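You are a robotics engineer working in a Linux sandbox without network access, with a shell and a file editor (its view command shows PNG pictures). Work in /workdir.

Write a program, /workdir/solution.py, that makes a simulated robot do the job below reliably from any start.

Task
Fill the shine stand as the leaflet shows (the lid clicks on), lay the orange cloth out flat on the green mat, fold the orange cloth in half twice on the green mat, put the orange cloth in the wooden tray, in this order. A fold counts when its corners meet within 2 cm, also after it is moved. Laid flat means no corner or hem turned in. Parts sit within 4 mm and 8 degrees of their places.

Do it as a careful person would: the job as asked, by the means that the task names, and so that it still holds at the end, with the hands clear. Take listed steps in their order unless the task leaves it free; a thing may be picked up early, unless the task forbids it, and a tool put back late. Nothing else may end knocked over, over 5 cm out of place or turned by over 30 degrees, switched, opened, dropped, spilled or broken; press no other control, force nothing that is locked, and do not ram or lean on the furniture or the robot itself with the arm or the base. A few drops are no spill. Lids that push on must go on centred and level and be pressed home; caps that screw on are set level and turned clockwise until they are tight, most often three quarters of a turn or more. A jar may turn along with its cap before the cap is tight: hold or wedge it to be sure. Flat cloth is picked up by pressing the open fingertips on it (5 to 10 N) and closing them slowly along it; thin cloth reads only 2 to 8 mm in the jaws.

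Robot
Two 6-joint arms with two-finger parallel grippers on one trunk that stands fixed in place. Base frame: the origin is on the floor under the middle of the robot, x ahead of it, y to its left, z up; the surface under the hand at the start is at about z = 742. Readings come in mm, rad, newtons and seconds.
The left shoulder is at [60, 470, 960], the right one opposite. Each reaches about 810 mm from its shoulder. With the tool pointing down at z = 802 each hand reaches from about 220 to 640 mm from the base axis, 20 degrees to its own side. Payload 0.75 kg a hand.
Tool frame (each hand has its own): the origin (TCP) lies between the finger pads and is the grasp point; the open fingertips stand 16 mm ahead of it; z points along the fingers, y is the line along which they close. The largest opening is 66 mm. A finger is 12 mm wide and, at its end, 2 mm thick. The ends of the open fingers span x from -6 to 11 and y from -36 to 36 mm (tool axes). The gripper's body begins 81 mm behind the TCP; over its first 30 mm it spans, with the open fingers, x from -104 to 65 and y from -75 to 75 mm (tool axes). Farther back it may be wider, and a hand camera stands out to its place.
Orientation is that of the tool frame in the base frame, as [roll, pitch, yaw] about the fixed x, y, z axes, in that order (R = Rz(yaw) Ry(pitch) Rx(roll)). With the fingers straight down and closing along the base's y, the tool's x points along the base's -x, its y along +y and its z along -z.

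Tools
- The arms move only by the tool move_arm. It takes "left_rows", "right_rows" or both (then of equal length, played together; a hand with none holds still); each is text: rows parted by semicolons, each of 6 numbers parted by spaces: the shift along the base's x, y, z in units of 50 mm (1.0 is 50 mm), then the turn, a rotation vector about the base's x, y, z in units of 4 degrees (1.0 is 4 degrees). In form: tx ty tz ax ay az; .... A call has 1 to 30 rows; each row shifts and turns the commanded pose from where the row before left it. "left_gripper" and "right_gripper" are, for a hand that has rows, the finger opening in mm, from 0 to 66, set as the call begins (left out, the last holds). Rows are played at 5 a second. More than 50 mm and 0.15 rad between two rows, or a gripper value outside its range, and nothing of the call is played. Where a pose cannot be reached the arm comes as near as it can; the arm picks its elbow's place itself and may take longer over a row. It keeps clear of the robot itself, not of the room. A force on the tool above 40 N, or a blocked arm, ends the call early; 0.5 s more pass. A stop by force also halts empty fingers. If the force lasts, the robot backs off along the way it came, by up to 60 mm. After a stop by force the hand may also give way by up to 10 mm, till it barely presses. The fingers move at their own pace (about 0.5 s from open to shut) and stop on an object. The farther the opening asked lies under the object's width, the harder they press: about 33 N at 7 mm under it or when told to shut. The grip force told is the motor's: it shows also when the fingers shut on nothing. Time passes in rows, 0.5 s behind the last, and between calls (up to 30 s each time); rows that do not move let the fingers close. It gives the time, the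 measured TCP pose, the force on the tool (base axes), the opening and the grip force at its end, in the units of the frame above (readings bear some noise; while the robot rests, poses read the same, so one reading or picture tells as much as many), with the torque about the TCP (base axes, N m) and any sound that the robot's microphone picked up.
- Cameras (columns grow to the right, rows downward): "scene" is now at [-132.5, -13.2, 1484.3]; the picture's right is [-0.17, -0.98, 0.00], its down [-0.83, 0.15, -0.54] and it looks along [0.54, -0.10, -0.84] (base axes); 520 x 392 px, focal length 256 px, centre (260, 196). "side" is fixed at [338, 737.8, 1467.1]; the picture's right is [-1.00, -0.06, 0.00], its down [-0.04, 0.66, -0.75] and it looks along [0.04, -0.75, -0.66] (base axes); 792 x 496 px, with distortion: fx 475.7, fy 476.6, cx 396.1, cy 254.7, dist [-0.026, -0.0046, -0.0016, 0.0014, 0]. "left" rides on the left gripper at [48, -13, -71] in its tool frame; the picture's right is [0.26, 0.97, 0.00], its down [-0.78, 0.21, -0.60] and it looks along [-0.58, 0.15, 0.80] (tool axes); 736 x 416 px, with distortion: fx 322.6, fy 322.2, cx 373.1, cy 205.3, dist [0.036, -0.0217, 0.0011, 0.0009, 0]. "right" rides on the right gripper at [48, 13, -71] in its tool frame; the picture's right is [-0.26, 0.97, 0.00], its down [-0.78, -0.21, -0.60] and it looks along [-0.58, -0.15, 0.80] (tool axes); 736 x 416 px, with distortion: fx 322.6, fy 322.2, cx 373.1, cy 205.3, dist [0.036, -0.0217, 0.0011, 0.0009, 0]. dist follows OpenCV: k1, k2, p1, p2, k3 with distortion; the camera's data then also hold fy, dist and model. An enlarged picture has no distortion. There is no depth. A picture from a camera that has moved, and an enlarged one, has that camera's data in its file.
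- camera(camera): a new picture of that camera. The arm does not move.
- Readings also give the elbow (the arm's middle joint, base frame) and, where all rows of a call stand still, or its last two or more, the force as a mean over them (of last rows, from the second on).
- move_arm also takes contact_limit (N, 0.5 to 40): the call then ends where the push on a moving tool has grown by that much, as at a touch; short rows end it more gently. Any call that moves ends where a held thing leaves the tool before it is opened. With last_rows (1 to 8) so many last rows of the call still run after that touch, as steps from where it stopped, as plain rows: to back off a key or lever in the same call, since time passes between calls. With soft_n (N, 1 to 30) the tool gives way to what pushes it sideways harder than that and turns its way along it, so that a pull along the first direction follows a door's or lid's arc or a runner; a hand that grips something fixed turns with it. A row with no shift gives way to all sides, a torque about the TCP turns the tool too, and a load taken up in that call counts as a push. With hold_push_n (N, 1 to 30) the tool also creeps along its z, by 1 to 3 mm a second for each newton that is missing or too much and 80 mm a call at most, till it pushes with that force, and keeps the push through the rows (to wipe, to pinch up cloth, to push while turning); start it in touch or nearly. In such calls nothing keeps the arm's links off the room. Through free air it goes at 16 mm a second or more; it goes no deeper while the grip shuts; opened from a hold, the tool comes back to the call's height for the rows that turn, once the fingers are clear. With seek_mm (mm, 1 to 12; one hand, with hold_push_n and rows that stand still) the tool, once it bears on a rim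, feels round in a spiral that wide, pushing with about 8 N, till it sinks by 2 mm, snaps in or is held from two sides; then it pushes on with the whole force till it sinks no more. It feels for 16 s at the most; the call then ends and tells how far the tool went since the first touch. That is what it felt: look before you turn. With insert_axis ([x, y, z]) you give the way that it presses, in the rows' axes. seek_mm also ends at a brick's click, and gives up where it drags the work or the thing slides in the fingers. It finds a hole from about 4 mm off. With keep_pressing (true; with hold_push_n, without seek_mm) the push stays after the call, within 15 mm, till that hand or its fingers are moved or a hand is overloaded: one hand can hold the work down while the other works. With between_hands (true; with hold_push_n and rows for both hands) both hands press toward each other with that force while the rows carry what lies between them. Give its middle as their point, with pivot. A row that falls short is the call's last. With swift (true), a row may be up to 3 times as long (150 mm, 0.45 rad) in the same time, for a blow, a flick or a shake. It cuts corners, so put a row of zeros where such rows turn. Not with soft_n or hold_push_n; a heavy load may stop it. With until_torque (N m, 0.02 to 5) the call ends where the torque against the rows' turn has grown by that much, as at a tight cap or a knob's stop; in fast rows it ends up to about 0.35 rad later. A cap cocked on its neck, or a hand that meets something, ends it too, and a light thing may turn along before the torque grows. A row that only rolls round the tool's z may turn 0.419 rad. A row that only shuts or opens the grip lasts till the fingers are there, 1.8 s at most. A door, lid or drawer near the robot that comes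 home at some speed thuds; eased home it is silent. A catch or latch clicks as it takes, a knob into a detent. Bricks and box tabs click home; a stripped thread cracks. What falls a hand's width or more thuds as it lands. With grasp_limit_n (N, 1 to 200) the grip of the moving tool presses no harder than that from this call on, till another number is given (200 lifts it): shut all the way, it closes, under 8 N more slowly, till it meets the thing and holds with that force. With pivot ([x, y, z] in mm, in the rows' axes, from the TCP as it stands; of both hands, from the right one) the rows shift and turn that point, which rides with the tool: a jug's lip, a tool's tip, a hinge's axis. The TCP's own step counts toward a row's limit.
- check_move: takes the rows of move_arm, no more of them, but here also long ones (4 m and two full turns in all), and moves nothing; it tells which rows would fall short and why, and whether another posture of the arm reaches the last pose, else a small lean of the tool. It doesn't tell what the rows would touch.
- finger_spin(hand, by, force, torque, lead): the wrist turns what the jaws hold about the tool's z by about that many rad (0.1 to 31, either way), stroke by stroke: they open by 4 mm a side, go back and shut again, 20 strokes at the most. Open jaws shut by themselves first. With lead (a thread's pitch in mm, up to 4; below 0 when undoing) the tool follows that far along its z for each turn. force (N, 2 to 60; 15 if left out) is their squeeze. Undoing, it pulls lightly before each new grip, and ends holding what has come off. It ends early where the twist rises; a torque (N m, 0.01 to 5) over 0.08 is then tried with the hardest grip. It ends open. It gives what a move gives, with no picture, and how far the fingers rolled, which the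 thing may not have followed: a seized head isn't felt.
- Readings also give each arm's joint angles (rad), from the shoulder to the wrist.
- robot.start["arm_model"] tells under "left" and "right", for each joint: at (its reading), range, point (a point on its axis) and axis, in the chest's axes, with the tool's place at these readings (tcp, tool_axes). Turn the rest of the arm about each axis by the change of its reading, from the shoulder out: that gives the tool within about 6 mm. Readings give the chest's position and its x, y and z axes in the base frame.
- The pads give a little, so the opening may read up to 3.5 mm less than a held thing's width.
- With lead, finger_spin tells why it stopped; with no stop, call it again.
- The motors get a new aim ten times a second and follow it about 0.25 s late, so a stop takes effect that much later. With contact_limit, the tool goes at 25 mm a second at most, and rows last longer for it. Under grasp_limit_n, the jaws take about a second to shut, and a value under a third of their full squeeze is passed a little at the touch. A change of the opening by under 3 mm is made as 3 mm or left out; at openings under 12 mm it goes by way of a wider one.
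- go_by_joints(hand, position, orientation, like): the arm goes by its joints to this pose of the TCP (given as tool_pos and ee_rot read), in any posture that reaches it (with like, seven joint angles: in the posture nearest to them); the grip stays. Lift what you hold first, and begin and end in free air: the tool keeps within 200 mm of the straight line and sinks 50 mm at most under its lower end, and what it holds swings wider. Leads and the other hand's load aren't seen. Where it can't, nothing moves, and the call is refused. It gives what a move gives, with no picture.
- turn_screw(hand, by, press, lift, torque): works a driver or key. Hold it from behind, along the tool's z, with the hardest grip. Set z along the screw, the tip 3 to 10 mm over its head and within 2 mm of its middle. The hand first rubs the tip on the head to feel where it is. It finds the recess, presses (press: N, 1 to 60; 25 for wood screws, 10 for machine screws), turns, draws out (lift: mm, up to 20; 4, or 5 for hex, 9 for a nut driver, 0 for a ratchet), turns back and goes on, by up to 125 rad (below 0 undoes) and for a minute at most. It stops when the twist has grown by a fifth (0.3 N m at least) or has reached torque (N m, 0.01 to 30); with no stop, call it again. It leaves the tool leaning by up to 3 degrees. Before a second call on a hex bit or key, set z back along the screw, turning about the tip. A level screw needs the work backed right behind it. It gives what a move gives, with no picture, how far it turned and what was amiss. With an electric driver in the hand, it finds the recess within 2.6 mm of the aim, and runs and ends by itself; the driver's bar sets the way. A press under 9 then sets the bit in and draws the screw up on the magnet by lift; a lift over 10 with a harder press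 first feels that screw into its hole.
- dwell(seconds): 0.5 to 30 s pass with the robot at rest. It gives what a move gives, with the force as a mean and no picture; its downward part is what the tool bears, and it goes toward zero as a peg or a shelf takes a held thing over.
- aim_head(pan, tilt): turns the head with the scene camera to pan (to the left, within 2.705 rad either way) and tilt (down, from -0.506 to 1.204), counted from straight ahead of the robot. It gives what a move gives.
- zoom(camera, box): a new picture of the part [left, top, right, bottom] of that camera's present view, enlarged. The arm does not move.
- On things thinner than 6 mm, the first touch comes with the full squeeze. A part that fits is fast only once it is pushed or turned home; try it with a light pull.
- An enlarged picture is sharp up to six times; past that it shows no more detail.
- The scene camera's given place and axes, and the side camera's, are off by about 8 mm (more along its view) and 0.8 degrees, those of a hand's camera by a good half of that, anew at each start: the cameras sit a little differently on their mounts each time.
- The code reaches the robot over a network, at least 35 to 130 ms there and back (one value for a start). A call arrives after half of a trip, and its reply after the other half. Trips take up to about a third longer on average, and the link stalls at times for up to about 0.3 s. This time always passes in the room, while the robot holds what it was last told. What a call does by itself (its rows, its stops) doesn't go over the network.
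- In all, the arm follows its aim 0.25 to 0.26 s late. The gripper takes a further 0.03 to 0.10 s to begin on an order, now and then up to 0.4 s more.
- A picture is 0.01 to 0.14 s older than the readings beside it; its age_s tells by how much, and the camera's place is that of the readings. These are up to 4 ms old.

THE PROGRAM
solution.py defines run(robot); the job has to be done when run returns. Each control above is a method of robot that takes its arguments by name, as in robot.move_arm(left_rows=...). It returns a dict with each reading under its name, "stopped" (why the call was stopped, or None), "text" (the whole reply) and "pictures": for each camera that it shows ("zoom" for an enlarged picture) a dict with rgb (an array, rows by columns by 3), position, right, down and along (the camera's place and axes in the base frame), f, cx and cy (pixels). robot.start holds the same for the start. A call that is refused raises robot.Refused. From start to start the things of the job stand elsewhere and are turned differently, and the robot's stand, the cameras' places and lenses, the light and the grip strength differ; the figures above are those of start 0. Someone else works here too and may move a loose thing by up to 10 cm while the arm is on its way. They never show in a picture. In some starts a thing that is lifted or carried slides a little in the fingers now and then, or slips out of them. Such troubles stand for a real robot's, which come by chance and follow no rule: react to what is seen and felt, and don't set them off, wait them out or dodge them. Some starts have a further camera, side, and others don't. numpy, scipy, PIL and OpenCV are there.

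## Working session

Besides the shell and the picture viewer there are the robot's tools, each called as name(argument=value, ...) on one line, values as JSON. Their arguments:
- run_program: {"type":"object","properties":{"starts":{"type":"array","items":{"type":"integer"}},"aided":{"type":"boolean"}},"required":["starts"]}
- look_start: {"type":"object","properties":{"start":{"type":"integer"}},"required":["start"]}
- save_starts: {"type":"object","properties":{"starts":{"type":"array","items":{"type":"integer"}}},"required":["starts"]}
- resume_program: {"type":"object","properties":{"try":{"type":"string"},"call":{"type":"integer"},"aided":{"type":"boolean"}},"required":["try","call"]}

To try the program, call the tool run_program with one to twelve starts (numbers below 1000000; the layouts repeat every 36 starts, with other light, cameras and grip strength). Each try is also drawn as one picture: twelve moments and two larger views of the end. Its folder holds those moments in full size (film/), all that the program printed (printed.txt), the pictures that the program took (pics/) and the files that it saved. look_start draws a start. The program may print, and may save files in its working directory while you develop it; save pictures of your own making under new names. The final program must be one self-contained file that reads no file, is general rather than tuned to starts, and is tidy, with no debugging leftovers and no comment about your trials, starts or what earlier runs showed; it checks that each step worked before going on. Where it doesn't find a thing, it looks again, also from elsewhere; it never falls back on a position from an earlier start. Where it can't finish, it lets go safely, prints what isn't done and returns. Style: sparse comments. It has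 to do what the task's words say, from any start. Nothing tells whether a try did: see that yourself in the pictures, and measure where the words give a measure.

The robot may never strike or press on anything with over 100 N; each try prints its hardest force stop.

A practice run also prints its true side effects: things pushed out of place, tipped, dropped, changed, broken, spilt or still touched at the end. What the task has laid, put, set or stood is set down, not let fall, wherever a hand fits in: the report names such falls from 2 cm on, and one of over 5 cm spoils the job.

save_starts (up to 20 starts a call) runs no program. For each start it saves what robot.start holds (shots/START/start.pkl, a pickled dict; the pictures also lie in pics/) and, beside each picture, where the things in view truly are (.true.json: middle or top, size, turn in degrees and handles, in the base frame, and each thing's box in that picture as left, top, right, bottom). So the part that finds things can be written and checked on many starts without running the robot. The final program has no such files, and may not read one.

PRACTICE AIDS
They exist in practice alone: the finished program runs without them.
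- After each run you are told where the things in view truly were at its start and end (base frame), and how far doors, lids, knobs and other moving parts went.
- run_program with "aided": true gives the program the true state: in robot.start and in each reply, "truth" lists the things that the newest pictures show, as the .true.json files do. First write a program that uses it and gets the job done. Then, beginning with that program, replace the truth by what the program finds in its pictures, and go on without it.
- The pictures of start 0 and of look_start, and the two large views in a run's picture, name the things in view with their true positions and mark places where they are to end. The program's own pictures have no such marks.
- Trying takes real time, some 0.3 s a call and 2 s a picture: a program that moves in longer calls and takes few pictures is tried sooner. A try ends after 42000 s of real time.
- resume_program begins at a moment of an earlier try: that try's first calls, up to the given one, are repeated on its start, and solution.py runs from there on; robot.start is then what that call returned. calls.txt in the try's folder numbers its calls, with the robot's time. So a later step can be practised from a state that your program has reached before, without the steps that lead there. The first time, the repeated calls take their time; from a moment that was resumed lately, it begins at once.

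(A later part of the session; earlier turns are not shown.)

```bash
cd /workdir && cat src/clothvis.py src/pair.py src/clear.py
```

```text
from core import *
from calib import *

# ---------------------------------------------------------------- seeing the cloth

CLOTH_WIDTH, CLOTH_LENGTH = 290.0, 350.0


def chroma(rgb):
    logs = np.log(blur(rgb, 0.8) + 8)
    return logs[..., :2] - logs[..., 1:]


def cloth_mask(view, mat):
    """Orange on the mat, and where it goes on past the mat's edge."""
    pixels = np.stack(np.meshgrid(*map(np.arange, view.size)), -1)
    beyond = np.abs(mat.local(view.on_level(pixels, MAT_Z))[..., :2]).max(-1) - MAT_HALF
    tint = chroma(view.rgb)
    red, light = tint[..., 0], blur(view.rgb[..., 0], 0.8)
    sure = cv2.erode(largest_blob((beyond < -4) & (red > 0.2) & (tint[..., 1] > 0.25)), disc(3)) > 0
    if sure.sum() < 200:
        return None
    cloth, bright = np.median(red[sure]), np.median(light[sure])
    rim = (beyond > 4) & (beyond < 14) & (light > 0.4 * bright)
    wood = np.percentile(red[rim], 40) if rim.any() else 0.4 * cloth
    green = (beyond < -4) & (red < -0.2)
    dull = np.median(light[green]) if green.any() else 0.3 * bright
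    on_mat = (beyond < -1.5) & (red > 0.08) & ((light > (bright + dull) / 2) | (red > 0.6 * cloth))
    off_mat = (beyond < 90) & (red > 0.3 * wood + 0.7 * cloth) & (light > 0.75 * bright)
    mask = cv2.morphologyEx((on_mat | off_mat).astype(np.uint8), cv2.MORPH_OPEN, disc(1))
    labels = cv2.connectedComponents(mask)[1]
    return ndimage.binary_fill_holes(labels == np.bincount(labels[sure & (mask > 0)]).argmax())


def even_outline(view, mask, z):
    """The mask's outline at height z, anticlockwise, a point to the millimetre."""
    points = view.on_level(ndimage.gaussian_filter1d(outline(mask), 0.8, axis=0, mode="wrap"), z)
    if cv2.contourArea(points[:, :2].astype(np.float32), True) < 0:
        points = points[::-1]
    points = np.r_[points, points[:1]]
    run = np.r_[0, np.cumsum(norm(np.diff(points, axis=0)))]
    return np.stack([np.interp(np.arange(0, run[-1]), run, column) for column in points.T], -1)


class Corner:
    """A corner of an outline, from straight lines fitted to either side of it."""

    def __init__(self, edge, index, span=32):
        self.index = index
        lines = []
        for side in (-1, 1):
            points = edge[(index + side * np.arange(6, span)) % len(edge), :2]
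            direction = np.linalg.svd(points - points.mean(0))[2][0]
            lines.append((points.mean(0), direction * np.sign(direction @ (points[-1] - points[0]))))
        (a, u), (b, v) = lines
        self.angle = np.arccos(np.clip(u @ v, -1, 1))
        self.inward = heading(u + v)
        meet = a + u * np.linalg.lstsq(np.c_[u, -v], b - a, rcond=None)[0][0]
        self.p = at_height(meet if norm(meet - edge[index, :2]) < 7 else edge[index], MAT_Z)
        self.bluntness = norm(meet - edge[index, :2])


class ClothShape:
    def __init__(self, view, mask, z=MAT_Z + 2):
        self.view, self.mask = view, mask
        self.edge = edge = even_outline(view, mask, z)
        flat = edge[:, :2].astype(np.float32)
        self.area = cv2.contourArea(flat)
        moments = cv2.moments(flat)
        self.centre = np.array([moments["m10"] / moments["m00"], moments["m01"] / moments["m00"], MAT_Z])
        before, after = unit(edge - np.roll(edge, 16, 0)), unit(np.roll(edge, -16, 0) - edge)
        turn = np.arctan2(np.cross(before, after)[:, 2], (before * after).sum(1))
        sharp = (turn == ndimage.maximum_filter1d(turn, 31, mode="wrap")) & (turn > 0.8)
        self.corners = [Corner(edge, index) for index in np.flatnonzero(sharp)]

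    def box(self):
        """The smallest box round the cloth: its pose, turned least from the base's axes, and its sides."""
        centre, size, angle = cv2.minAreaRect(self.edge[:, :2].astype(np.float32))
        yaw = wrap(np.radians(angle), np.pi / 2)
        swapped = abs(np.sin(np.radians(angle) - yaw)) > 0.5
        return Pose(at_height(centre, MAT_Z), rot_z(yaw)), np.array(size[::-1] if swapped else size)

    def corner_toward(self, frame, way):
        return Corner(self.edge, (frame.local(self.edge)[:, :2] @ way).argmax())

    def square_corner(self, frame, way):
        """The corner toward way, from the edges' run a little farther off, where no crease stands up."""
        rough = Pose(self.corner_toward(frame, way).p, frame.R)
        x, y = (rough.local(self.edge)[:, :2] * way).T
        end, hem = (abs(y + 60) < 20) & (x > -35), (abs(x + 30) < 12) & (y > -25)
        if min(end.sum(), hem.sum()) < 10:
            return rough
        return rough @ Pose([way[0] * np.median(x[end]), way[1] * np.median(y[hem]), 0])

    def extremes(self):
        """The outermost corners: near left, near right, far right, far left."""
        return [self.corner_toward(self.box()[0], way) for way in ((-1, 1), (-1, -1), (1, -1), (1, 1))]

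    def edge_at(self, frame, x):
        """The outline's point at x on the frame's +y side."""
        local = frame.local(self.edge)
        return at_height(frame.apply([x, (local[:, 1] - 9 * np.maximum(np.abs(local[:, 0] - x) - 5, 0)).max(), 0]), MAT_Z)

    def chord(self, frame, x, inset, other_inset):
        """Points at x, a little inside the outline on the frame's +y and -y side."""
        turned = frame @ Pose(np.zeros(3), rot_z(np.pi))
        return self.edge_at(frame, x) - inset * frame.R[:, 1], self.edge_at(turned, -x) + other_inset * frame.R[:, 1]

    def still_in(self, view, mat):
        """Whether a new picture, in which the arms may hide much, has the outline in the same place."""
        outward = np.cross(unit(np.roll(self.edge, -6, 0) - np.roll(self.edge, 6, 0)), UP)
        points = np.array([self.edge - 4 * outward, self.edge + 4 * outward])
        points = points[:, np.abs(mat.local(points[1])[:, :2]).max(1) < MAT_HALF - 3]
        red = sample(chroma(view.rgb), view.project(points))[..., 0] * [[1], [-1]]
        log('still', (red > 0.25).sum(), (red < -0.25).sum())  # DEV
        return (red < -0.25).sum() < 25 + 0.05 * (red > 0.25).sum()


def see_cloth(rig, mat, point=None, radius=330, height=2):
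    for _ in range(2):
        view = rig.head_view(mat.p - [25, 0, 0] if point is None else point, radius)
        mask = cloth_mask(view, mat)
        if mask is not None:
            return ClothShape(view, mask, MAT_Z + height)
        point, radius = None, 450
    raise Trouble("the cloth was not found on the mat")
from core import *
from clear import *

# ---------------------------------------------------------------- two hands on one hem

TILTS, ROLLS = np.radians(np.arange(-78, 79, 2.0)), np.radians(np.arange(-78, 79, 2.0))


def lean_costs(arm, tip, frame, side, tilt, roll):
    """For each tilt along the hem, the cost of the best lean across it with which the arm reaches tip."""
    tilts, rolls = np.meshgrid(TILTS, ROLLS, indexing="ij")
    back = np.stack([np.cos(tilts) * np.sin(rolls), np.sin(tilts), np.cos(tilts) * np.cos(rolls)], -1) @ frame.R.T
    excess = arm.overreach(tip + (HAND + FINGERTIP[2]) * back, -back)
    level = 400 if tip[2] < MAT_Z + 8 else 1
    weights = (1, level) if side % 2 else (level, 1)
    cost = weights[0] * (tilts - tilt) ** 2 + weights[1] * (rolls - roll) ** 2 + 10 * excess
    return cost.min(1), ROLLS[cost.argmin(1)]


def finger_pose(frame, tip, side, tilt, roll):
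    """The tool with its fingertips at tip and its bracket turned by side right angles from the frame's x."""
    axes = frame.R @ rot_y(roll) @ rot([-tilt, 0, 0]) @ rot_z(side * np.pi / 2) @ TOOL_DOWN
    return Pose(tip - axes @ FINGERTIP + 6 * abs(axes[2, 0]) * UP, axes)


def hand_at(arm, frame, spot, side, roll=0.0, tilt=0.0):
    tip = frame.apply(spot)
    costs, rolls = lean_costs(arm, tip, frame, side, tilt, roll)
    return finger_pose(frame, tip, side, TILTS[costs.argmin()], rolls[costs.argmin()])


def hands_at(arms, frame, spots, roll=0.0, sides=(1, -1), tilts=(0, 0)):
    """Poses for the hands on the frame's +y and -y side, leaning no more than reach and room ask."""
    tips = frame.apply(spots)
    height = tips[:, 2].min() - MAT_Z
    (first, rolls_a), (second, rolls_b) = (lean_costs(arm, tip, frame, side, tilt, roll)
                                           for arm, tip, side, tilt in zip(arms, tips, sides, tilts))
    a, b = np.meshgrid(TILTS, TILTS, indexing="ij")
    room = norm(tips[0] - tips[1]) * np.cos((a + b) / 2) + np.where(a > b, 90, 220) * (a - b) - 146
    room -= 45 * (sides[0] == sides[1])
    grazing = np.maximum(np.maximum(a, -b) - 0.55 - height / 150, 0)
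    i, j = np.unravel_index((first[:, None] + second + 0.02 * np.maximum(-room, 0) + 50 * grazing).argmin(), a.shape)
    return {arms[0]: finger_pose(frame, tips[0], sides[0], TILTS[i], rolls_a[i]),
            arms[1]: finger_pose(frame, tips[1], sides[1], TILTS[j], rolls_b[j])}
from core import *

# ---------------------------------------------------------------- clearance

class Solid:
    """An upright box with rounded upright edges, from the table to top; a cylinder if half is zero."""

    def __init__(self, pose, half, radius, top):
        self.pose, self.half, self.radius, self.top = pose, np.array(half, float), radius, top

    def distance(self, points):
        side = box_distance(self.pose.local(points), self.half, self.radius)
        above = points[:, 2] - self.top
        return np.where((side > 0) & (above > 0), np.hypot(side, above), np.maximum(side, above))


def post(point, radius, top):
    return Solid(Pose(point), (0, 0), radius, top)


def block(low, high, pitch=14.0):
    axes = [np.linspace(a, b, int(np.ceil(abs(b - a) / pitch)) + 1) for a, b in zip(low, high)]
    return np.stack(np.meshgrid(*axes), -1).reshape(-1, 3)


HAND_BODY = [block((-38, -76, -112), (32, 76, -78)), block((-110, -24, -160), (-38, 24, -81)),
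             block((30, -30, -90), (64, 30, -56)), block((-40, -38, -230), (36, 38, -112), 24)]


def hand_pieces(opening):
    """The hand as convex clouds of points in the tool's frame."""
    finger = np.concatenate([block((-5 - 0.32 * back, opening / 2, 16 - back),
                                   (10 + 0.28 * back, opening / 2 + min(2.5 + 0.57 * back, 42), 16 - back), 7)
                             for back in (0, 4, 9, 16, 25, 36, 49, 64, 80)])
    return [finger, finger * [1, -1, 1]] + HAND_BODY


def hand_points(opening):
    return np.concatenate(hand_pieces(opening))


def hide_arm(view, arm):
    """Marks what the arm covers in a picture from the head."""
    shoulder, elbow, wrist = (block(point - 35, point + 35, 70) + arm.calibration[12:]
                              for point in arm.chain(arm.joints + arm.calibration[:6])[1][1:4])
    links = [np.r_[shoulder, elbow], np.r_[elbow, wrist]]
    for points in links + [arm.pose.apply(piece) for piece in hand_pieces(arm.opening)]:
        cv2.fillConvexPoly(view.hidden, cv2.convexHull(np.int32(np.clip(view.project(points), -9999, 9999))), 1)


def clearance(pose, solids, points):
    points = pose.apply(points)
    return min([solid.distance(points).min() for solid in solids], default=999.0)
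```

```bash
cd /workdir && cat src/core.py
```

```text
import copy

import cv2
import numpy as np
from scipy import ndimage
from scipy.optimize import least_squares
from scipy.spatial.transform import Rotation

# ---------------------------------------------------------------- geometry (mm, rad)

UP = np.array([0.0, 0.0, 1.0])
TOOL_DOWN = np.diag([-1.0, 1.0, -1.0])
POSE_SCALE = np.array([1, 1, 1, 0.003, 0.003, 0.003])
MAT_Z = 742.0
TABLE_Z = MAT_Z - 2


def rot(vector):
    return cv2.Rodrigues(np.asarray(vector, float))[0]


def rotvec(matrix):
    return Rotation.from_matrix(matrix).as_rotvec()


def rot_y(angle):
    c, s = np.cos(angle), np.sin(angle)
    return np.array([[c, 0, s], [0, 1, 0], [-s, 0, c]])


def rot_z(angle):
    c, s = np.cos(angle), np.sin(angle)
    return np.array([[c, -s, 0], [s, c, 0], [0, 0, 1]])


def norm(vector):
    return np.linalg.norm(vector, axis=-1)


def unit(vector):
    vector = np.asarray(vector, float)
    return vector / (norm(vector)[..., None] + 1e-12)


def wrap(angle, period=2 * np.pi):
    return (angle + period / 2) % period - period / 2


def heading(vector):
    return np.arctan2(vector[1], vector[0])


def towards(angle):
    return np.array([np.cos(angle), np.sin(angle), 0.0])


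def at_height(point, z):
    return np.array([point[0], point[1], z], float)


def meet_level(origin, rays, z):
    return origin + rays * ((z - origin[2]) / np.minimum(rays[..., 2], -0.02))[..., None]


def segment(a, b, count):
    """Points along a line, and its direction at each."""
    a, b = np.array(a, float), np.array(b, float)
    steps = (np.arange(count)[:, None] + 0.5) / count
    return a + steps * (b - a), np.tile(unit(b - a), (count, 1))


def join(curves):
    return [np.concatenate(column) for column in zip(*curves)]


def rectangle(centre, half_x, half_y, count, trim=0.0):
    signs = np.array([[1, 1, 0], [-1, 1, 0], [-1, -1, 0], [1, -1, 0]])
    corners = centre + signs * [half_x, half_y, 0]
    return join(segment(a + trim * unit(b - a), b - trim * unit(b - a), count)
                for a, b in zip(corners, np.roll(corners, -1, 0)))


def circle(centre, radius, count):
    a = np.arange(count) * 2 * np.pi / count
    return (centre + radius * np.c_[np.cos(a), np.sin(a), 0 * a],
            np.c_[-np.sin(a), np.cos(a), 0 * a])


def box_distance(points, half, radius):
    """Signed distance in the plane from a rectangle that is grown by radius."""
    out = np.abs(points[..., :2]) - half
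    return norm(np.maximum(out, 0)) + np.minimum(out.max(-1), 0) - radius


class Pose:
    def __init__(self, position, axes=None):
        self.p = np.array(position, float)
        self.R = np.eye(3) if axes is None else axes

    def __matmul__(self, other):
        return Pose(self.apply(other.p), self.R @ other.R)

    def apply(self, points):
        return np.asarray(points, float) @ self.R.T + self.p

    def local(self, points):
        return (np.asarray(points, float) - self.p) @ self.R

    def inverse(self):
        return Pose(-self.p @ self.R, self.R.T)

    def shifted(self, shift):
        return Pose(self.p + shift, self.R)

    def moved(self, twist):
        return Pose(self.p + twist[:3], rot(twist[3:6]) @ self.R)

    def twist_to(self, other):
        return np.r_[other.p - self.p, rotvec(other.R @ self.R.T)]

    @property
    def yaw(self):
        return heading(self.R[:, 1]) - np.pi / 2


class Trouble(Exception):
    """A step that could not be done."""


# ---------------------------------------------------------------- pictures

class View:
    """A picture with the camera that took it."""

    def __init__(self, picture):
        self.rgb = picture["rgb"]
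        u, _, v = np.linalg.svd(np.c_[picture["right"], picture["down"], picture["along"]])
        self.pose = Pose(picture["position"], u @ v)
        self.focal = np.array([picture["f"], picture.get("fy", picture["f"])])
        self.centre = np.array([picture["cx"], picture["cy"]]) - 0.5
        self.dist = np.array(picture.get("dist", np.zeros(5)), float)
        self.size = np.array(self.rgb.shape[1::-1])
        self.hidden = np.zeros(self.rgb.shape[:2], np.uint8)

    def placed(self, pose):
        view = copy.copy(self)
        view.pose = pose
        return view

    def moved(self, twist):
        return self.placed(self.pose.moved(twist))

    def project(self, points):
        local = self.pose.local(points)
        depth = np.maximum(local[..., 2], 1e-3)
        x, y = local[..., 0] / depth, local[..., 1] / depth
        if self.dist.any():
            k1, k2, p1, p2, k3 = self.dist
            r = np.minimum(x * x + y * y, 2.2)
            gain = 1 + r * (k1 + r * (k2 + r * k3))
            a, b = np.clip(x, -2, 2), np.clip(y, -2, 2)
            x = x * gain + 2 * p1 * a * b + p2 * (r + 2 * a * a)
            y = y * gain + p1 * (r + 2 * b * b) + 2 * p2 * a * b
        return np.stack([x, y], -1) * self.focal + self.centre

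    def rays(self, pixels):
        flat = (np.asarray(pixels, float) - self.centre) / self.focal
        if self.dist.any():
            flat = cv2.undistortPoints(flat.reshape(-1, 1, 2), np.eye(3), self.dist).reshape(flat.shape)
        return np.concatenate([flat, np.ones(flat.shape[:-1] + (1,))], -1) @ self.pose.R.T

    def on_level(self, pixels, z):
        return meet_level(self.pose.p, self.rays(pixels), z)

    def inside(self, pixels, margin=0):
        return ((pixels >= margin) & (pixels <= self.size - 1 - margin)).all(-1)

    def scale(self, points):
        """Pixels to the millimetre."""
        return self.focal[0] / np.maximum(self.pose.local(points)[..., 2], 1.0)

    def across(self, points, tangents):
        """Pixels of points on a curve, and the curve's normals in the picture."""
        pixels = self.project(points)
        along = unit(self.project(points + 0.2 * tangents) - pixels)
        return pixels, np.c_[-along[:, 1], along[:, 0]]


def sample(image, pixels):
    shape = pixels.shape[:-1]
    grid = np.clip(pixels, -9999, 9999).reshape(-1, shape[-1], 2).astype(np.float32)
    values = cv2.remap(image, grid[..., 0], grid[..., 1], cv2.INTER_LINEAR, borderMode=cv2.BORDER_REPLICATE)
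    return values.reshape(shape + image.shape[2:])


def blur(image, sigma):
    return cv2.GaussianBlur(image.astype(np.float32), (0, 0), sigma)


def disc(radius):
    return cv2.getStructuringElement(cv2.MORPH_ELLIPSE, (2 * int(radius) + 1,) * 2)


def profiles(image, pixels, normals, offsets, spread=(0,)):
    """The image across a curve at each of its pixels, averaged a little along it."""
    along = np.c_[normals[:, 1], -normals[:, 0]][:, None]
    lines = pixels[:, None] + offsets[:, None] * normals[:, None]
    return np.mean([sample(image, lines + step * along) for step in spread], 0)


def peaks(scores, offsets):
    """Offset and height of the highest peak in each row."""
    best = np.clip(scores.argmax(1), 1, len(offsets) - 2)
    a, b, c = (scores[np.arange(len(scores)), best + k] for k in (-1, 0, 1))
    part = np.clip(0.5 * (a - c) / np.minimum(a - 2 * b + c, -1e-9), -1, 1)
    return offsets[best] + part * (offsets[1] - offsets[0]), np.where((b >= a) & (b >= c), b, 0)


def greenness(rgb):
    smooth = blur(rgb, 0.7) + 6
    red, green, blue = np.moveaxis(smooth, -1, 0)
    return (green - red - 2 * np.maximum(blue - 1.15 * green, 0)) / (green + red)


def largest_blob(mask):
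    count, labels, stats, _ = cv2.connectedComponentsWithStats(mask.astype(np.uint8))
    if count < 2:
        return np.zeros(mask.shape, np.uint8)
    return (labels == 1 + stats[1:, cv2.CC_STAT_AREA].argmax()).astype(np.uint8)


def outline(mask):
    contours = cv2.findContours(mask.astype(np.uint8), cv2.RETR_EXTERNAL, cv2.CHAIN_APPROX_NONE)[0]
    return max(contours, key=cv2.contourArea)[:, 0].astype(float)


def solve(residuals, start, scale, **options):
    """Robust least squares with steps sized by scale."""
    scale = np.asarray(scale, float)

    def jacobian(x):
        here = residuals(x)
        return np.array([(residuals(x + step) - here) / step.sum() for step in np.diag(scale * 0.1)]).T

    options = {"loss": "soft_l1", "max_nfev": 25, "xtol": 1e-4, "ftol": 1e-5, **options}
    return least_squares(residuals, start, jacobian, x_scale=scale, **options)


# ---------------------------------------------------------------- arms

UPPER_ARM, ELBOW_OFFSET, FOREARM, HAND = 305.85, 0.196, 300.0, 200.0
STIFFNESS = np.array([300e3, 300e3, 220e3, 100e3, 100e3, 30e3])  # N mm / rad
FINGERTIP = np.array([3.0, 0.0, 16.0])
# Calibration: joint zeros, camera shift and turn on its mount, shift of the shoulder.
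CALIBRATION_SPREAD = np.array([0.025, 0.01, 0.01, 0.05, 0.04, 0.05, 4, 4, 4, 0.008, 0.008, 0.008, 14, 14, 2.5])


class Arm:
    def __init__(self, side, start):
        self.side = side
        model = start["arm_model"][side]
        self.shoulder = np.round(np.add(model["point"][1], start["chest position"]))
        self.sense = np.sign(model["axis"][0][2])
        self.limits = np.delete(model["range"], 2, 0)
        self.calibration = np.zeros(15)
        # How far each joint's command has to lead it while it turns backward, and forward.
        self.lead = np.array([[-3, -26, -23, -4, -5, -8], [3, -4, 0, 4, 5, 8]]) / 1000
        self.drift = np.zeros(6)
        self.push = np.zeros(3)
        self.read(start)
        self.mount_as_read = self.reading.inverse() @ View(start["pictures"][side]).pose
        self.command = self.reading
        self.aim = self.pose

    def read(self, reply):
        axes = Rotation.from_euler("xyz", reply[self.side + "_ee_rot"]).as_matrix()
        self.reading = Pose(reply[self.side + "_tool_pos"], axes)
        self.cocked = reply[self.side + "_joint angles"][5] < 0  # the wrist is bent back
        self.joints = self.inverse(self.reading)
        self.opening = reply[self.side + "_opening"]
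        self.force = np.array(reply.get(self.side + "_mean force", reply[self.side + "_force"]))

    def chain(self, q):
        """Tool pose, and a point and the direction of each joint's axis."""
        waist = rot_z(self.sense * q[0])
        elbow = self.shoulder + waist @ rot_y(q[1] + ELBOW_OFFSET) @ UP * UPPER_ARM
        forearm = waist @ rot_y(q[1] + q[2]) @ rot_z(self.sense * q[3])
        wrist = elbow + forearm[:, 2] * FOREARM
        axes = forearm @ rot_y(q[4]) @ rot_z(self.sense * q[5])
        points = [self.shoulder, self.shoulder, elbow, wrist, wrist, wrist]
        directions = [self.sense * UP, waist[:, 1], waist[:, 1], self.sense * forearm[:, 2],
                      forearm[:, 1], self.sense * axes[:, 2]]
        return Pose(wrist + axes[:, 2] * HAND, axes), np.array(points), np.array(directions)

    def forward(self, q):
        return self.chain(q)[0]

    def inverse(self, pose):
        wrist = pose.p - pose.R[:, 2] * HAND - self.shoulder
        span = min(norm(wrist), UPPER_ARM + FOREARM - 0.01)
        lift = np.arccos((span ** 2 + UPPER_ARM ** 2 - FOREARM ** 2) / (2 * span * UPPER_ARM))
        bend = np.arccos((span ** 2 - UPPER_ARM ** 2 - FOREARM ** 2) / (2 * UPPER_ARM * FOREARM))
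        q0 = heading(wrist)
        q1 = np.arctan2(norm(wrist[:2]), wrist[2]) - lift - ELBOW_OFFSET
        q2 = bend + ELBOW_OFFSET
        m = (rot_z(q0) @ rot_y(q1 + q2)).T @ pose.R
        q3, q4, q5 = heading(m[:, 2]), np.arccos(np.clip(m[2, 2], -1, 1)), np.arctan2(m[2, 1], -m[2, 0])
        if self.cocked:
            q3, q4, q5 = wrap(q3 + np.pi), -q4, wrap(q5 + np.pi)
        return np.array([self.sense * q0, q1, q2, self.sense * q3, q4, self.sense * q5])

    def true_pose(self, q, calibration):
        return self.forward(q + calibration[:6]).shifted(calibration[12:])

    def mount(self, calibration):
        return self.mount_as_read.moved(calibration[6:12])

    def camera(self, q, calibration):
        return self.true_pose(q, calibration) @ self.mount(calibration)

    @property
    def pose(self):
        return self.true_pose(self.joints, self.calibration)

    def joints_for(self, pose):
        return self.inverse(pose.shifted(-self.calibration[12:])) - self.calibration[:6]

    def reaches(self, pose, margin=12.0):
        wrist = pose.p - pose.R[:, 2] * HAND - self.calibration[12:]
        return norm(wrist - self.shoulder) < UPPER_ARM + FOREARM - margin

    def overreach(self, wrists, ways):
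        """By about how many mm the wrist's places, with the tool along ways, lie beyond easy reach."""
        wrists = wrists - self.shoulder - self.calibration[12:]
        span, out = norm(wrists), unit(wrists * [1, 1, 0])
        lift = np.arccos(np.minimum(span / (UPPER_ARM + FOREARM), 1))
        pitch = np.arccos(wrists[..., 2] / span)
        forearm = out * np.sin(pitch + lift)[..., None] + UP * np.cos(pitch + lift)[..., None]
        bend = np.arccos(np.clip((forearm * ways).sum(-1), -1, 1))
        return np.max([0 * span, span - UPPER_ARM - FOREARM + 17, 200 * (0.2 - bend),
                       150 * (pitch - lift - ELBOW_OFFSET - self.calibration[1] - self.limits[1, 1] + 0.04)], 0)

    def can_take(self, pose):
        q = self.joints_for(pose)
        return (self.reaches(pose) and q[4] > 0.25
                and (q > self.limits[:, 0] + 0.08).all() and (q < self.limits[:, 1] - 0.08).all())

    def outward(self, point):
        return heading(np.asarray(point) - self.shoulder)

    def tool(self, point, yaw, lean=0.0):
        """The tool at point, turned by yaw, its fingers leaning away from the shoulder."""
        out = self.outward(point)
        return Pose(point, rot_z(out) @ rot_y(-lean) @ rot_z(yaw - out) @ TOOL_DOWN)

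    @property
    def home(self):
        return self.tool(self.shoulder + [230, 0, 70], 0.0)

    def eased(self, pose, margin=14.0):
        """The pose, leaning further where the arm would not reach it."""
        lean = rot(0.03 * np.cross(towards(self.outward(pose.p)), UP))
        for _ in range(50):
            if not self.reaches(pose, margin):
                pose = Pose(pose.p, lean @ pose.R)
        return pose

    def easy_tool(self, point, yaw, lean=0.0):
        return self.eased(self.tool(point, yaw, lean), 25)

    def give(self, pose):
        """How far each joint yields to a force at the tool."""
        _, points, directions = self.chain(self.joints_for(pose))
        return np.cross(directions, pose.p - points) / STIFFNESS[:, None]

    def straining(self, pose, force):
        """The pose to aim at so as to push with force while held at pose."""
        return self.true_pose(self.joints_for(pose) + self.give(pose) @ force, self.calibration)

    def row(self, pose, push):
        """The next row, allowing for the sag, friction and give of the joints."""
        q, levers = self.joints_for(pose), self.give(pose)
        change = q - self.joints_for(self.aim) + levers @ (push - self.push)
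        self.drift = np.clip(self.drift + change / 0.0015, -1, 1)
        backward, forward = self.lead[0] - [0, 0.02 * (np.sin(q[1]) - 0.2), 0, 0, 0, 0], self.lead[1]
        lead = backward + (forward - backward) * (self.drift + 1) / 2
        twist = self.command.twist_to(self.forward(q + lead + levers @ push))
        twist /= max(1, norm(twist[:3]) / 49.5, norm(twist[3:]) / 0.148)
        self.command, self.aim, self.push = self.command.moved(twist), pose, push
        return " ".join("%.5f" % v for v in np.r_[twist[:3] / 50, np.degrees(twist[3:]) / 4])

    def learn(self):
        """Adapts the leads to what a move in free air fell short by."""
        miss = np.clip(self.joints_for(self.aim) - self.joints, -0.008, 0.008)
        self.lead += 0.45 * miss * np.array([self.drift < -0.7, self.drift > 0.7])

    def restart(self, command):
        self.aim, self.command, self.push, self.drift = self.pose, command, np.zeros(3), np.zeros(6)

    def line(self, start, goal, count):
        """Poses along a straight line; the tool turns the way that the wrist allows."""
        def split(pose):
            swing = np.cross(-UP, pose.R[:, 2])
            swing = unit(swing) * np.arccos(np.clip(-pose.R[2, 2], -1, 1))
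            out = self.outward(pose.p)
            return np.r_[pose.p, swing, out + wrap(Pose(pose.p, rot(-swing) @ pose.R).yaw - out)]

        a, b = split(start), split(goal)
        count = max(count, int(np.ceil(norm((b - a)[3:]) / 0.125)))
        return [Pose(v[:3], rot(v[3:6]) @ rot_z(v[6]) @ TOOL_DOWN) for v in np.linspace(a, b, count + 1)[1:]]


class Rig:
    """The robot, in a frame in which the mat lies level."""

    def __init__(self, robot):
        self.robot = robot
        self.left, self.right = self.arms = [Arm(side, robot.start) for side in ("left", "right")]
        self.head = None
        self.reply = robot.start
        self.snaps = 0

    def take(self, reply):
        self.reply = reply
        self.snaps += any(line.startswith("heard") and ("snap" in line or "click" in line)
                          for line in reply["text"].splitlines())
        for arm in self.arms:
            arm.read(reply)
        return reply

    def play(self, paths, grip=None, push=None, free=True, **options):
        """Plays equally long lists of poses; each hand's push (N) goes over to push on the way."""
        count = len(next(iter(paths.values())))
        pushes = {arm: np.linspace(arm.push, np.zeros(3) if push is None else push, count + 1)[1:] for arm in paths}
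        for first in range(0, count, 30):
            call = dict(options)
            for arm, poses in paths.items():
                rows = map(arm.row, poses[first:first + 30], pushes[arm][first:first + 30])
                call[arm.side + "_rows"] = ";".join(rows)
                if grip is not None:
                    call[arm.side + "_gripper"] = float(grip[arm] if isinstance(grip, dict) else grip)
            reply = self.take(self.robot.move_arm(**call))
            if reply["stopped"] or "out of reach" in reply["text"]:
                for arm in paths:
                    self.jump(arm, arm.pose.shifted(2 * UP), arm.cocked)
                return False
        if free and push is None:
            for arm in paths:
                arm.learn()
        return True

    def move(self, routes, step=40.0, rows=1, rest=0, **options):
        """Moves each hand through its list of poses in straight lines, step mm a row."""
        paths = {arm: [arm.aim] for arm in routes}
        for goals in zip(*routes.values()):
            legs = [(arm, paths[arm][-1], goal) for arm, goal in zip(routes, goals)]
            count = max(len(arm.line(a, b, max(rows, int(np.ceil(norm(b.p - a.p) / step))))) for arm, a, b in legs)
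            for arm, a, b in legs:
                paths[arm] += arm.line(a, b, count)
        return self.play({arm: path[1:] + path[-1:] * rest for arm, path in paths.items()}, **options)

    def settle(self, goals, tolerance=1.0, tries=4):
        """Corrects the hands in free air until they are at their goals."""
        for _ in range(tries):
            off = [arm for arm, goal in goals.items()
                   if norm(arm.pose.twist_to(goal) * [1, 1, 0.5, 50, 50, 20]) > tolerance]
            if not off:
                break
            for arm in off:
                arm.aim, arm.drift = arm.pose, np.zeros(6)
            self.move({arm: [goals[arm]] for arm in off}, step=10, rest=1)

    def jump(self, arm, pose, cocked=False):
        """An absolute move, after which the commanded pose is known."""
        arm.cocked = cocked
        q = arm.joints_for(pose) + arm.lead.mean(0)
        command = arm.forward(q)
        try:
            done = not self.take(self.robot.go_by_joints(
                hand=arm.side, position=command.p.tolist(), like=np.insert(q, 2, 0).tolist(),
                orientation=Rotation.from_matrix(command.R).as_euler("xyz").tolist()))["stopped"]
        except self.robot.Refused:
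            done = False
            arm.read(self.reply)
        arm.restart(command if done else arm.reading)
        return done

    def park(self, *arms):
        for arm in arms or self.arms:
            if arm.cocked:
                self.jump(arm, arm.home)
        self.move({arm: [arm.home] for arm in arms or self.arms})

    def head_view(self, point, radius):
        """An enlarged picture from the head that reaches radius mm to each side of point."""
        size = self.head.size
        half = np.minimum(radius * self.head.scale(point) * size / size[0], size / 2)
        centre = np.clip(self.head.project(point), half, size - half)
        box = [float(v) for v in np.r_[centre - half, centre + half]]
        return View(self.robot.zoom(camera="scene", box=box)["pictures"]["zoom"]).placed(self.head.pose)
```

```bash
cd /workdir && cat src/fill.py
```

```text
from devlib import *
from calib import *
from things import *
from clear import *

# ---------------------------------------------------------------- filling the stand

POCKET_FLOOR, HOLDER_TOP, LID_SEAT = 8.0, 28.0, 21.0
PAD = np.array([2.5, 0.0, 10.0])
ROBOT_BASE = Solid(Pose([-120, 0, 0]), (300, 700), 0, 870)


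class Part:
    """A loose part: where the fingertips take it, and its seat and the rim round that on the stand."""

    def __init__(self, kind, width, tip_z, spot, seat_z, rim_z, foot=TABLE_Z):
        self.kind, self.width, self.tip_z, self.foot = kind, width, tip_z, foot
        self.seat, self.depth = at_height(spot, seat_z), rim_z - seat_z
        self.rise = kind.height - tip_z + 14
        self.pose = self.doubted = None
        half = kind.half + kind.radius
        self.points = (block(np.r_[-half, 0], np.r_[half, kind.height], 10) if kind.period
                       else lathe((kind.radius, 0), (kind.radius, kind.height))[::3])

    @property
    def solid(self):
        return Solid(self.pose, self.kind.half, self.kind.radius, self.pose.p[2] + self.kind.height)

    def grip(self, yaw, tilt, shift):
        """The tool's pose in the part's frame."""
        axes = rot_z(yaw) @ rot_y(-tilt) @ TOOL_DOWN
        height = self.tip_z + 6 * np.cos(tilt) + 6 * abs(np.sin(tilt))
        return Pose(height * UP + shift * towards(yaw) - axes @ PAD, axes)


class Filling:
    def __init__(self, rig, mat):
        self.rig, self.mat, self.arm = rig, mat, rig.left
        self.tin = Part(TIN, 52, 13, TIN_POCKET, POCKET_FLOOR, STAND_TOP)
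        self.lid = Part(LID, 54, 2, TIN_POCKET, POCKET_FLOOR + LID_SEAT, POCKET_FLOOR + TIN.height)
        self.brush = Part(BRUSH, 34, 15, SLOT, POCKET_FLOOR, STAND_TOP)
        self.bottle = Part(BOTTLE, 31, 28, BOTTLE_POCKET, POCKET_FLOOR, STAND_TOP)
        self.dauber = Part(DAUBER, 24, 82, BUSH, POCKET_FLOOR, BUSH_TOP, foot=TABLE_Z + 4)
        self.parts = [self.tin, self.lid, self.brush, self.bottle, self.dauber]
        self.middle = mat.apply([-40, 340, 0])
        self.stand, self.fixed = None, [ROBOT_BASE]

    def solids(self, but=None):
        return self.fixed + [part.solid for part in self.parts if part is not but and part.pose]

    def look(self, point, yaw, distance=190.0):
        """A picture from the hand with point in the clear space beyond the fingertips."""
        arm = self.arm
        pose = arm.easy_tool(point + distance * UP, yaw)
        for _ in range(4):
            camera = pose @ arm.mount(arm.calibration)
            pose = arm.easy_tool(pose.p + point - camera.apply(distance * unit([0, -0.25, 1])), yaw)
            pose = arm.easy_tool(at_height(pose.p, max(pose.p[2], TABLE_Z + 145)), yaw)
        self.rig.move({arm: [pose]}, grip=66, rest=3)
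        return hand_view(self.rig, arm)

    def head_view(self, point, radius):
        view = self.rig.head_view(point, radius)
        hide_arm(view, self.arm)
        return view

    def outlooks(self):
        """Views of the stand's surroundings, each with the half sides of what to search in it."""
        yield self.head_view(self.middle + 20 * UP, 330), (260, 280)
        yield self.head_view(self.middle + 20 * UP, 450), (330, 400)
        for shift in ((-90, -70, 0), (-90, 80, 0), (70, 80, 0), (70, -70, 0)):
            view = self.look(self.middle + shift, self.arm.outward(self.middle + shift), 260)
            self.rig.park(self.arm)
            yield view, (330, 400)

    def locate(self, part, view, half):
        """Finds a loose part on the table or on top of the stand."""
        pose, support = part.kind.search(view, self.middle, half, part.foot)
        if pose:
            top = view.project(pose.p + part.kind.height * UP)
            raised = view.on_level(top, TABLE_Z + STAND_TOP + part.kind.height)
            if box_distance(self.stand.local(raised), STAND.half, 0) < 0:
                pose, support = part.kind.search(view, raised, (90, 90), TABLE_Z + STAND_TOP)
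        log('   ', part.kind.name, round(support, 2), end='')  # DEV
        if support > part.kind.enough:
            part.pose = pose
        return support > part.kind.enough

    def survey(self, first):
        """Looks for the parts from first on."""
        for view, half in self.outlooks():
            found = [self.locate(part, view, half) for part in self.parts[self.parts.index(first):]]
            log()  # DEV
            if found[0]:
                return view
            keep('lost', view)  # DEV
        raise Trouble("the %s was not found" % first.kind.name)

    def find_stand(self):
        for view, half in self.outlooks():
            self.stand, support = STAND.search(view, self.middle, half)
            if support > STAND.enough:
                break
        else:
            raise Trouble("the shine stand was not found")
        plate = find_plate(view, self.middle, (300, 400))
        self.survey(self.dauber)
        out = self.arm.outward(self.stand.p)
        views = [self.look(self.stand.p + STAND_TOP * UP, out + turn) for turn in (-0.9, 0.4)]
        self.rig.park(self.arm)
        pose, support = STAND.refine(views, self.stand)
        log('stand', round(support, 2), self.mat.local(self.stand.p), self.mat.local(pose.p), round((pose.yaw - self.mat.yaw) * 57, 2))  # DEV
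        if support > STAND.enough:
            self.stand = pose
        self.fixed += [Solid(self.stand, STAND.half, 0, TABLE_Z + STAND_TOP),
                       post(self.stand.apply(at_height(BUSH, 0)), 12, TABLE_Z + BUSH_TOP),
                       Solid(Pose(self.dauber.pose.p, self.mat.R), (20, 20), 0, TABLE_Z + HOLDER_TOP + 2)]
        if plate:
            self.fixed += [Solid(*plate, 1, TABLE_Z + 9), Solid(plate[0], plate[1] - 15, 0, TABLE_Z + 28)]

    def goal(self, part):
        if part is self.lid:
            return Pose(self.tin.pose.p + LID_SEAT * UP)
        return self.stand @ Pose(part.seat, rot_z(np.pi / 2))

    def plan(self, part):
        """The grip and the part's pose in its seat that leave the hand most room."""
        arm, goal, solids = self.arm, self.goal(part), self.solids(part)
        turns = np.radians(np.arange(0, 360, 180 if part.kind.period else 15))
        wide, narrow = hand_points(min(66, part.width + 14)), hand_points(min(66, part.width + 8))

        def merit(tool, points, others):
            if not (arm.can_take(tool) and arm.can_take(tool.shifted(45 * UP))):
                return -np.inf
            q = arm.joints_for(tool)
            strain = 0.5 * q[5] ** 2 + 2 * q[3] ** 2 + 25 * max(0, q[1] - 0.85)
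            return min(clearance(tool, others, points), 12) - strain

        best = (-np.inf,)
        for shift in (0, 12, -12) if part.kind.period else (0,):
            for tilt in np.radians([0, 8, -8, 16, -16, 22, -22, 28, -28, 34, -34, 40, -40, 48, 56]):
                grips = [part.grip(turn, tilt, shift) for turn in turns]
                taking = np.array([merit(part.pose @ grip, wide, solids) for grip in grips])
                setting = np.array([merit(goal @ grip, narrow, solids[:1] + solids[2:]) for grip in grips])
                score = (min(taking.max(), setting.max()) + 0.2 * (taking.max() + setting.max())
                         - 8 * abs(tilt) - 0.05 * abs(shift))
                if score > best[0]:
                    best = score, grips[taking.argmax()], turns[setting.argmax()] - turns[taking.argmax()]
                    chosen = np.round([score, taking.max(), setting.max(), shift, tilt * 57.3])  # DEV
        if best[0] == -np.inf:
            raise Trouble("the %s is out of reach" % part.kind.name)
        log('plan', part.kind.name, chosen)  # DEV
        return best[1], goal @ Pose(np.zeros(3), rot_z(best[2]))

    def travel(self, goal, points, solids, **options):
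        """Goes to goal at the lowest height at which points, in the tool's frame, pass over everything."""
        arm = self.arm
        for lift in range(0, 160, 8):
            ends = [Pose(at_height(pose.p, max(arm.aim.p[2], goal.p[2]) + lift), pose.R) for pose in (arm.aim, goal)]
            if min(clearance(pose, solids, points) for pose in arm.line(*ends, 24)) > 9:
                break
        return self.rig.move({arm: ends + [goal]}, step=30, rest=3, **options)

    def withdraw(self, rise):
        arm = self.arm
        top = at_height(arm.aim.p, max(arm.aim.p[2] + rise + 10, TABLE_Z + 160))
        if not self.rig.move({arm: [arm.aim.shifted(rise * UP), arm.easy_tool(top, arm.aim.yaw), arm.home]}, free=False):
            self.rig.move({arm: [arm.easy_tool(top, arm.aim.yaw), arm.home]})

    def holds(self, part):
        return abs(self.arm.opening - part.width) < 5

    def take(self, part):
        """Grips the part; returns the grip and the part's pose in its seat, or None."""
        rig, arm = self.rig, self.arm
        overview = self.survey(part)
        grip, goal = self.plan(part)
        expected, opening = part.pose, min(66, part.width + 14)
        if not self.travel((expected @ grip).shifted(part.rise * UP), hand_points(66), self.solids(), grip=66):
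            return None
        view = hand_view(rig, arm)
        turn = 0.03 if part.kind.period else 0
        pose, support = fit_pose([view], part.kind.pieces, expected, [1, 1, 1, 0, 0, turn])
        log('  near', round(support, 2), pose.p - expected.p, ptruth(rig, self.mat, part.kind, pose))  # DEV
        keep(part.kind.name + ' near', view, pose)  # DEV
        if support < 0.45 or norm(expected.twist_to(pose) * [1, 1, 1, 0, 0, 60]) > 5:
            # It has been moved, or it lies askew: that shows if it is found in the same place again.
            again = part.doubted is not None and norm(part.doubted - expected.p) < 3
            part.doubted = expected.p
            if not again:
                return None
            pose, support = fit_pose([view, overview], part.kind.pieces, expected, [5, 5, 5, 0.15, 0.15, 3 * turn],
                                     (12, 8, 5, 3, 1.5))
            log('  askew', round(support, 2), expected.twist_to(pose) * S6, ptruth(rig, self.mat, part.kind, pose))  # DEV
        if support > 0.45:
            part.pose = pose
        tool = part.pose @ grip
        rig.move({arm: [tool.shifted((part.rise - 8) * UP)]}, grip=opening)
        rig.settle({arm: tool.shifted((part.rise - 9) * UP)}, 1.5, 2)
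        if rig.move({arm: [tool]}, step=8, rest=1) and arm.pose.p[2] < tool.p[2] + 4:
            rig.move({arm: [tool]}, grip=0, grasp_limit_n=25, free=False)
            st(rig, '  shut', arm)  # DEV
            if self.holds(part):
                grip = part.pose.inverse() @ arm.pose
                return grip.shifted(-grip.R[:, 1] * (grip.p @ grip.R[:, 1])), goal
            rig.move({arm: [tool]}, grip=opening, free=False)
        return None

    def in_hand(self, part, grip):
        """Where the tool is on the held part, as the hand and the head see it."""
        arm = self.arm
        middle = arm.pose.apply(grip.local(part.kind.height / 2 * UP))
        views = [hand_view(self.rig, arm), self.head_view(middle, 140)]
        local = [view.placed(arm.pose.inverse() @ view.pose) for view in views]
        pieces = [(grip.local(points), tint) for points, tint in part.kind.pieces]
        slip, support = max((fit_pose(local, pieces, Pose(np.zeros(3)), [3, 0.5, 2, 0.005, 0.06, 0.005], reaches, PAD)
                             for reaches in ((3, 1.5, 0.8), (6, 3, 1.5, 0.8), (14, 9, 6, 3, 1.5, 0.8))),
                            key=lambda fit: fit[1])
        log('  in hand', round(support, 2), slip.apply(PAD) - PAD, np.degrees(rotvec(slip.R)), ptruth(self.rig, self.mat, part.kind, arm.pose @ slip @ grip.inverse()))  # DEV
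        keep(part.kind.name + ' held', views, arm.pose, grip, slip)  # DEV
        return grip @ slip.inverse() if support > 0.3 else grip

    def insert(self, tool, depth):
        """Lowers the held part by depth past a rim, stirring where it catches."""
        rig, arm = self.rig, self.arm
        tool = tool.shifted(-0.8 * towards(arm.outward(tool.p)))
        rig.move({arm: [tool.shifted((depth + 4) * UP)]}, step=5, rest=1)
        rig.settle({arm: tool.shifted((depth + 3) * UP)}, 1.0, 2)
        height, radii = depth, [3.5, 2.5, 2.5, 1.5]
        ways = np.r_[circle(np.zeros(3), 1, 12)[0], np.zeros((1, 3))]
        for _ in range(8):
            level = tool.shifted((height - 4.5 if height > max(depth - 7, 3) else -1.5) * UP)
            rig.move({arm: [level]}, step=2.5, rest=1, free=False)
            height = arm.pose.p[2] - tool.p[2]
            st(rig, '  down %.1f' % height, arm)  # DEV
            if height < 2.5 or not radii or arm.opening < 5:
                break
            if arm.pose.p[2] > level.p[2] + 2:
                radius = radii.pop()
                rig.play({arm: [arm.straining(tool.shifted(height * UP + radius * way), 2.5 * way - 4.5 * UP)
                                for way in ways]}, free=False)
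                height = arm.pose.p[2] - tool.p[2]
                st(rig, '  stir', arm)  # DEV
        return height < 2.5 and arm.opening > 5

    def carry(self, part, grip, goal, depth):
        """Brings the held part into a seat of that depth; returns the last grip and whether it sank home."""
        rig, arm = self.rig, self.arm
        rig.move({arm: [arm.aim.shifted((36 if part is self.dauber else 12) * UP)]}, step=8, free=False)
        for _ in range(4):
            points = np.r_[hand_points(part.width), grip.local(part.points)]
            if self.holds(part):
                self.travel((goal @ grip).shifted((depth + 12) * UP), points, self.solids(part))
            if not self.holds(part):
                break
            grip = self.in_hand(part, grip)
            if self.insert(goal @ grip, depth):
                return grip, True
            peek(rig, goal.p + 25 * UP, 90)  # DEV
        return grip, False

    def press_lid(self, snaps):
        """Presses on the lid with the shut fingertips until it clicks."""
        rig, arm = self.rig, self.arm
        top = self.lid.pose.p + LID.height * UP
        tool = arm.easy_tool(top, arm.outward(top))
        tool = tool.shifted(-tool.R @ FINGERTIP)
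        rig.move({arm: [tool.shifted(12 * UP)]}, grip=0, rest=3)
        rig.move({arm: [tool.shifted(1.5 * UP)]}, step=3, free=False)
        for force in (8, 16, 23, 29, 34, 38):
            if not rig.move({arm: [arm.aim]}, rows=3, rest=1, push=-force * UP) or rig.snaps > snaps:
                break
        st(rig, '  pressed %d' % force, arm)  # DEV
        rig.move({arm: [tool.shifted(3 * UP), tool.shifted(25 * UP)]}, rows=3, free=False)
        rig.move({arm: [arm.aim]}, grip=66, rest=2, free=False)

    def sits(self, part, goal, views):
        """Whether the pictures show the part in its seat."""
        if part is self.dauber:
            pose, support = fit_pose(views, DAUBER.pieces[:1], goal, [0, 0, 1.5, 0.05, 0.05, 0], (9, 5, 3, 1.5))
        else:
            pose, support = fit_pose(views, part.kind.pieces, goal, [1.5, 1.5, 1.5, 0.02, 0.02, 0.02 * bool(part.kind.period)])
        middle = part.kind.height / 2 * UP
        log('  placed', round(support, 2), pose.apply(middle) - goal.apply(middle), goal.twist_to(pose)[3:] * 57, ptruth(self.rig, self.mat, part.kind, goal))  # DEV
        keep(part.kind.name + ' placed', views, pose)  # DEV
        part.pose = Pose(at_height(pose.apply(middle), goal.p[2]), goal.R)
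        return support > 0.3 and norm(pose.apply(middle) - goal.apply(middle)) < 4.5 and norm(goal.twist_to(pose)[3:]) < 0.09

    def put(self, part):
        rig, arm = self.rig, self.arm
        taken = self.take(part)
        if not taken:
            self.withdraw(part.rise)
            return False
        (grip, goal), snaps = taken, rig.snaps
        grip, home = self.carry(part, grip, goal, part.depth)
        if self.holds(part) and not home:
            self.carry(part, grip, part.pose, TABLE_Z + HOLDER_TOP - part.foot if part is self.dauber else 3)
        if self.holds(part):
            rig.move({arm: [arm.pose]}, rows=2, push=-2 * UP)
            rig.move({arm: [arm.aim]}, grip=min(66, part.width + 10), free=False)
        rig.move({arm: [arm.aim.shifted(part.rise * UP)]}, step=12, rest=3, free=False)
        if home and part is self.lid:
            part.pose = goal
            self.press_lid(snaps)
            home = rig.snaps > snaps
        view = hand_view(rig, arm)
        self.withdraw(20)
        return home and self.sits(part, goal, [view, self.head_view(goal.p + 30 * UP, 140)])
```

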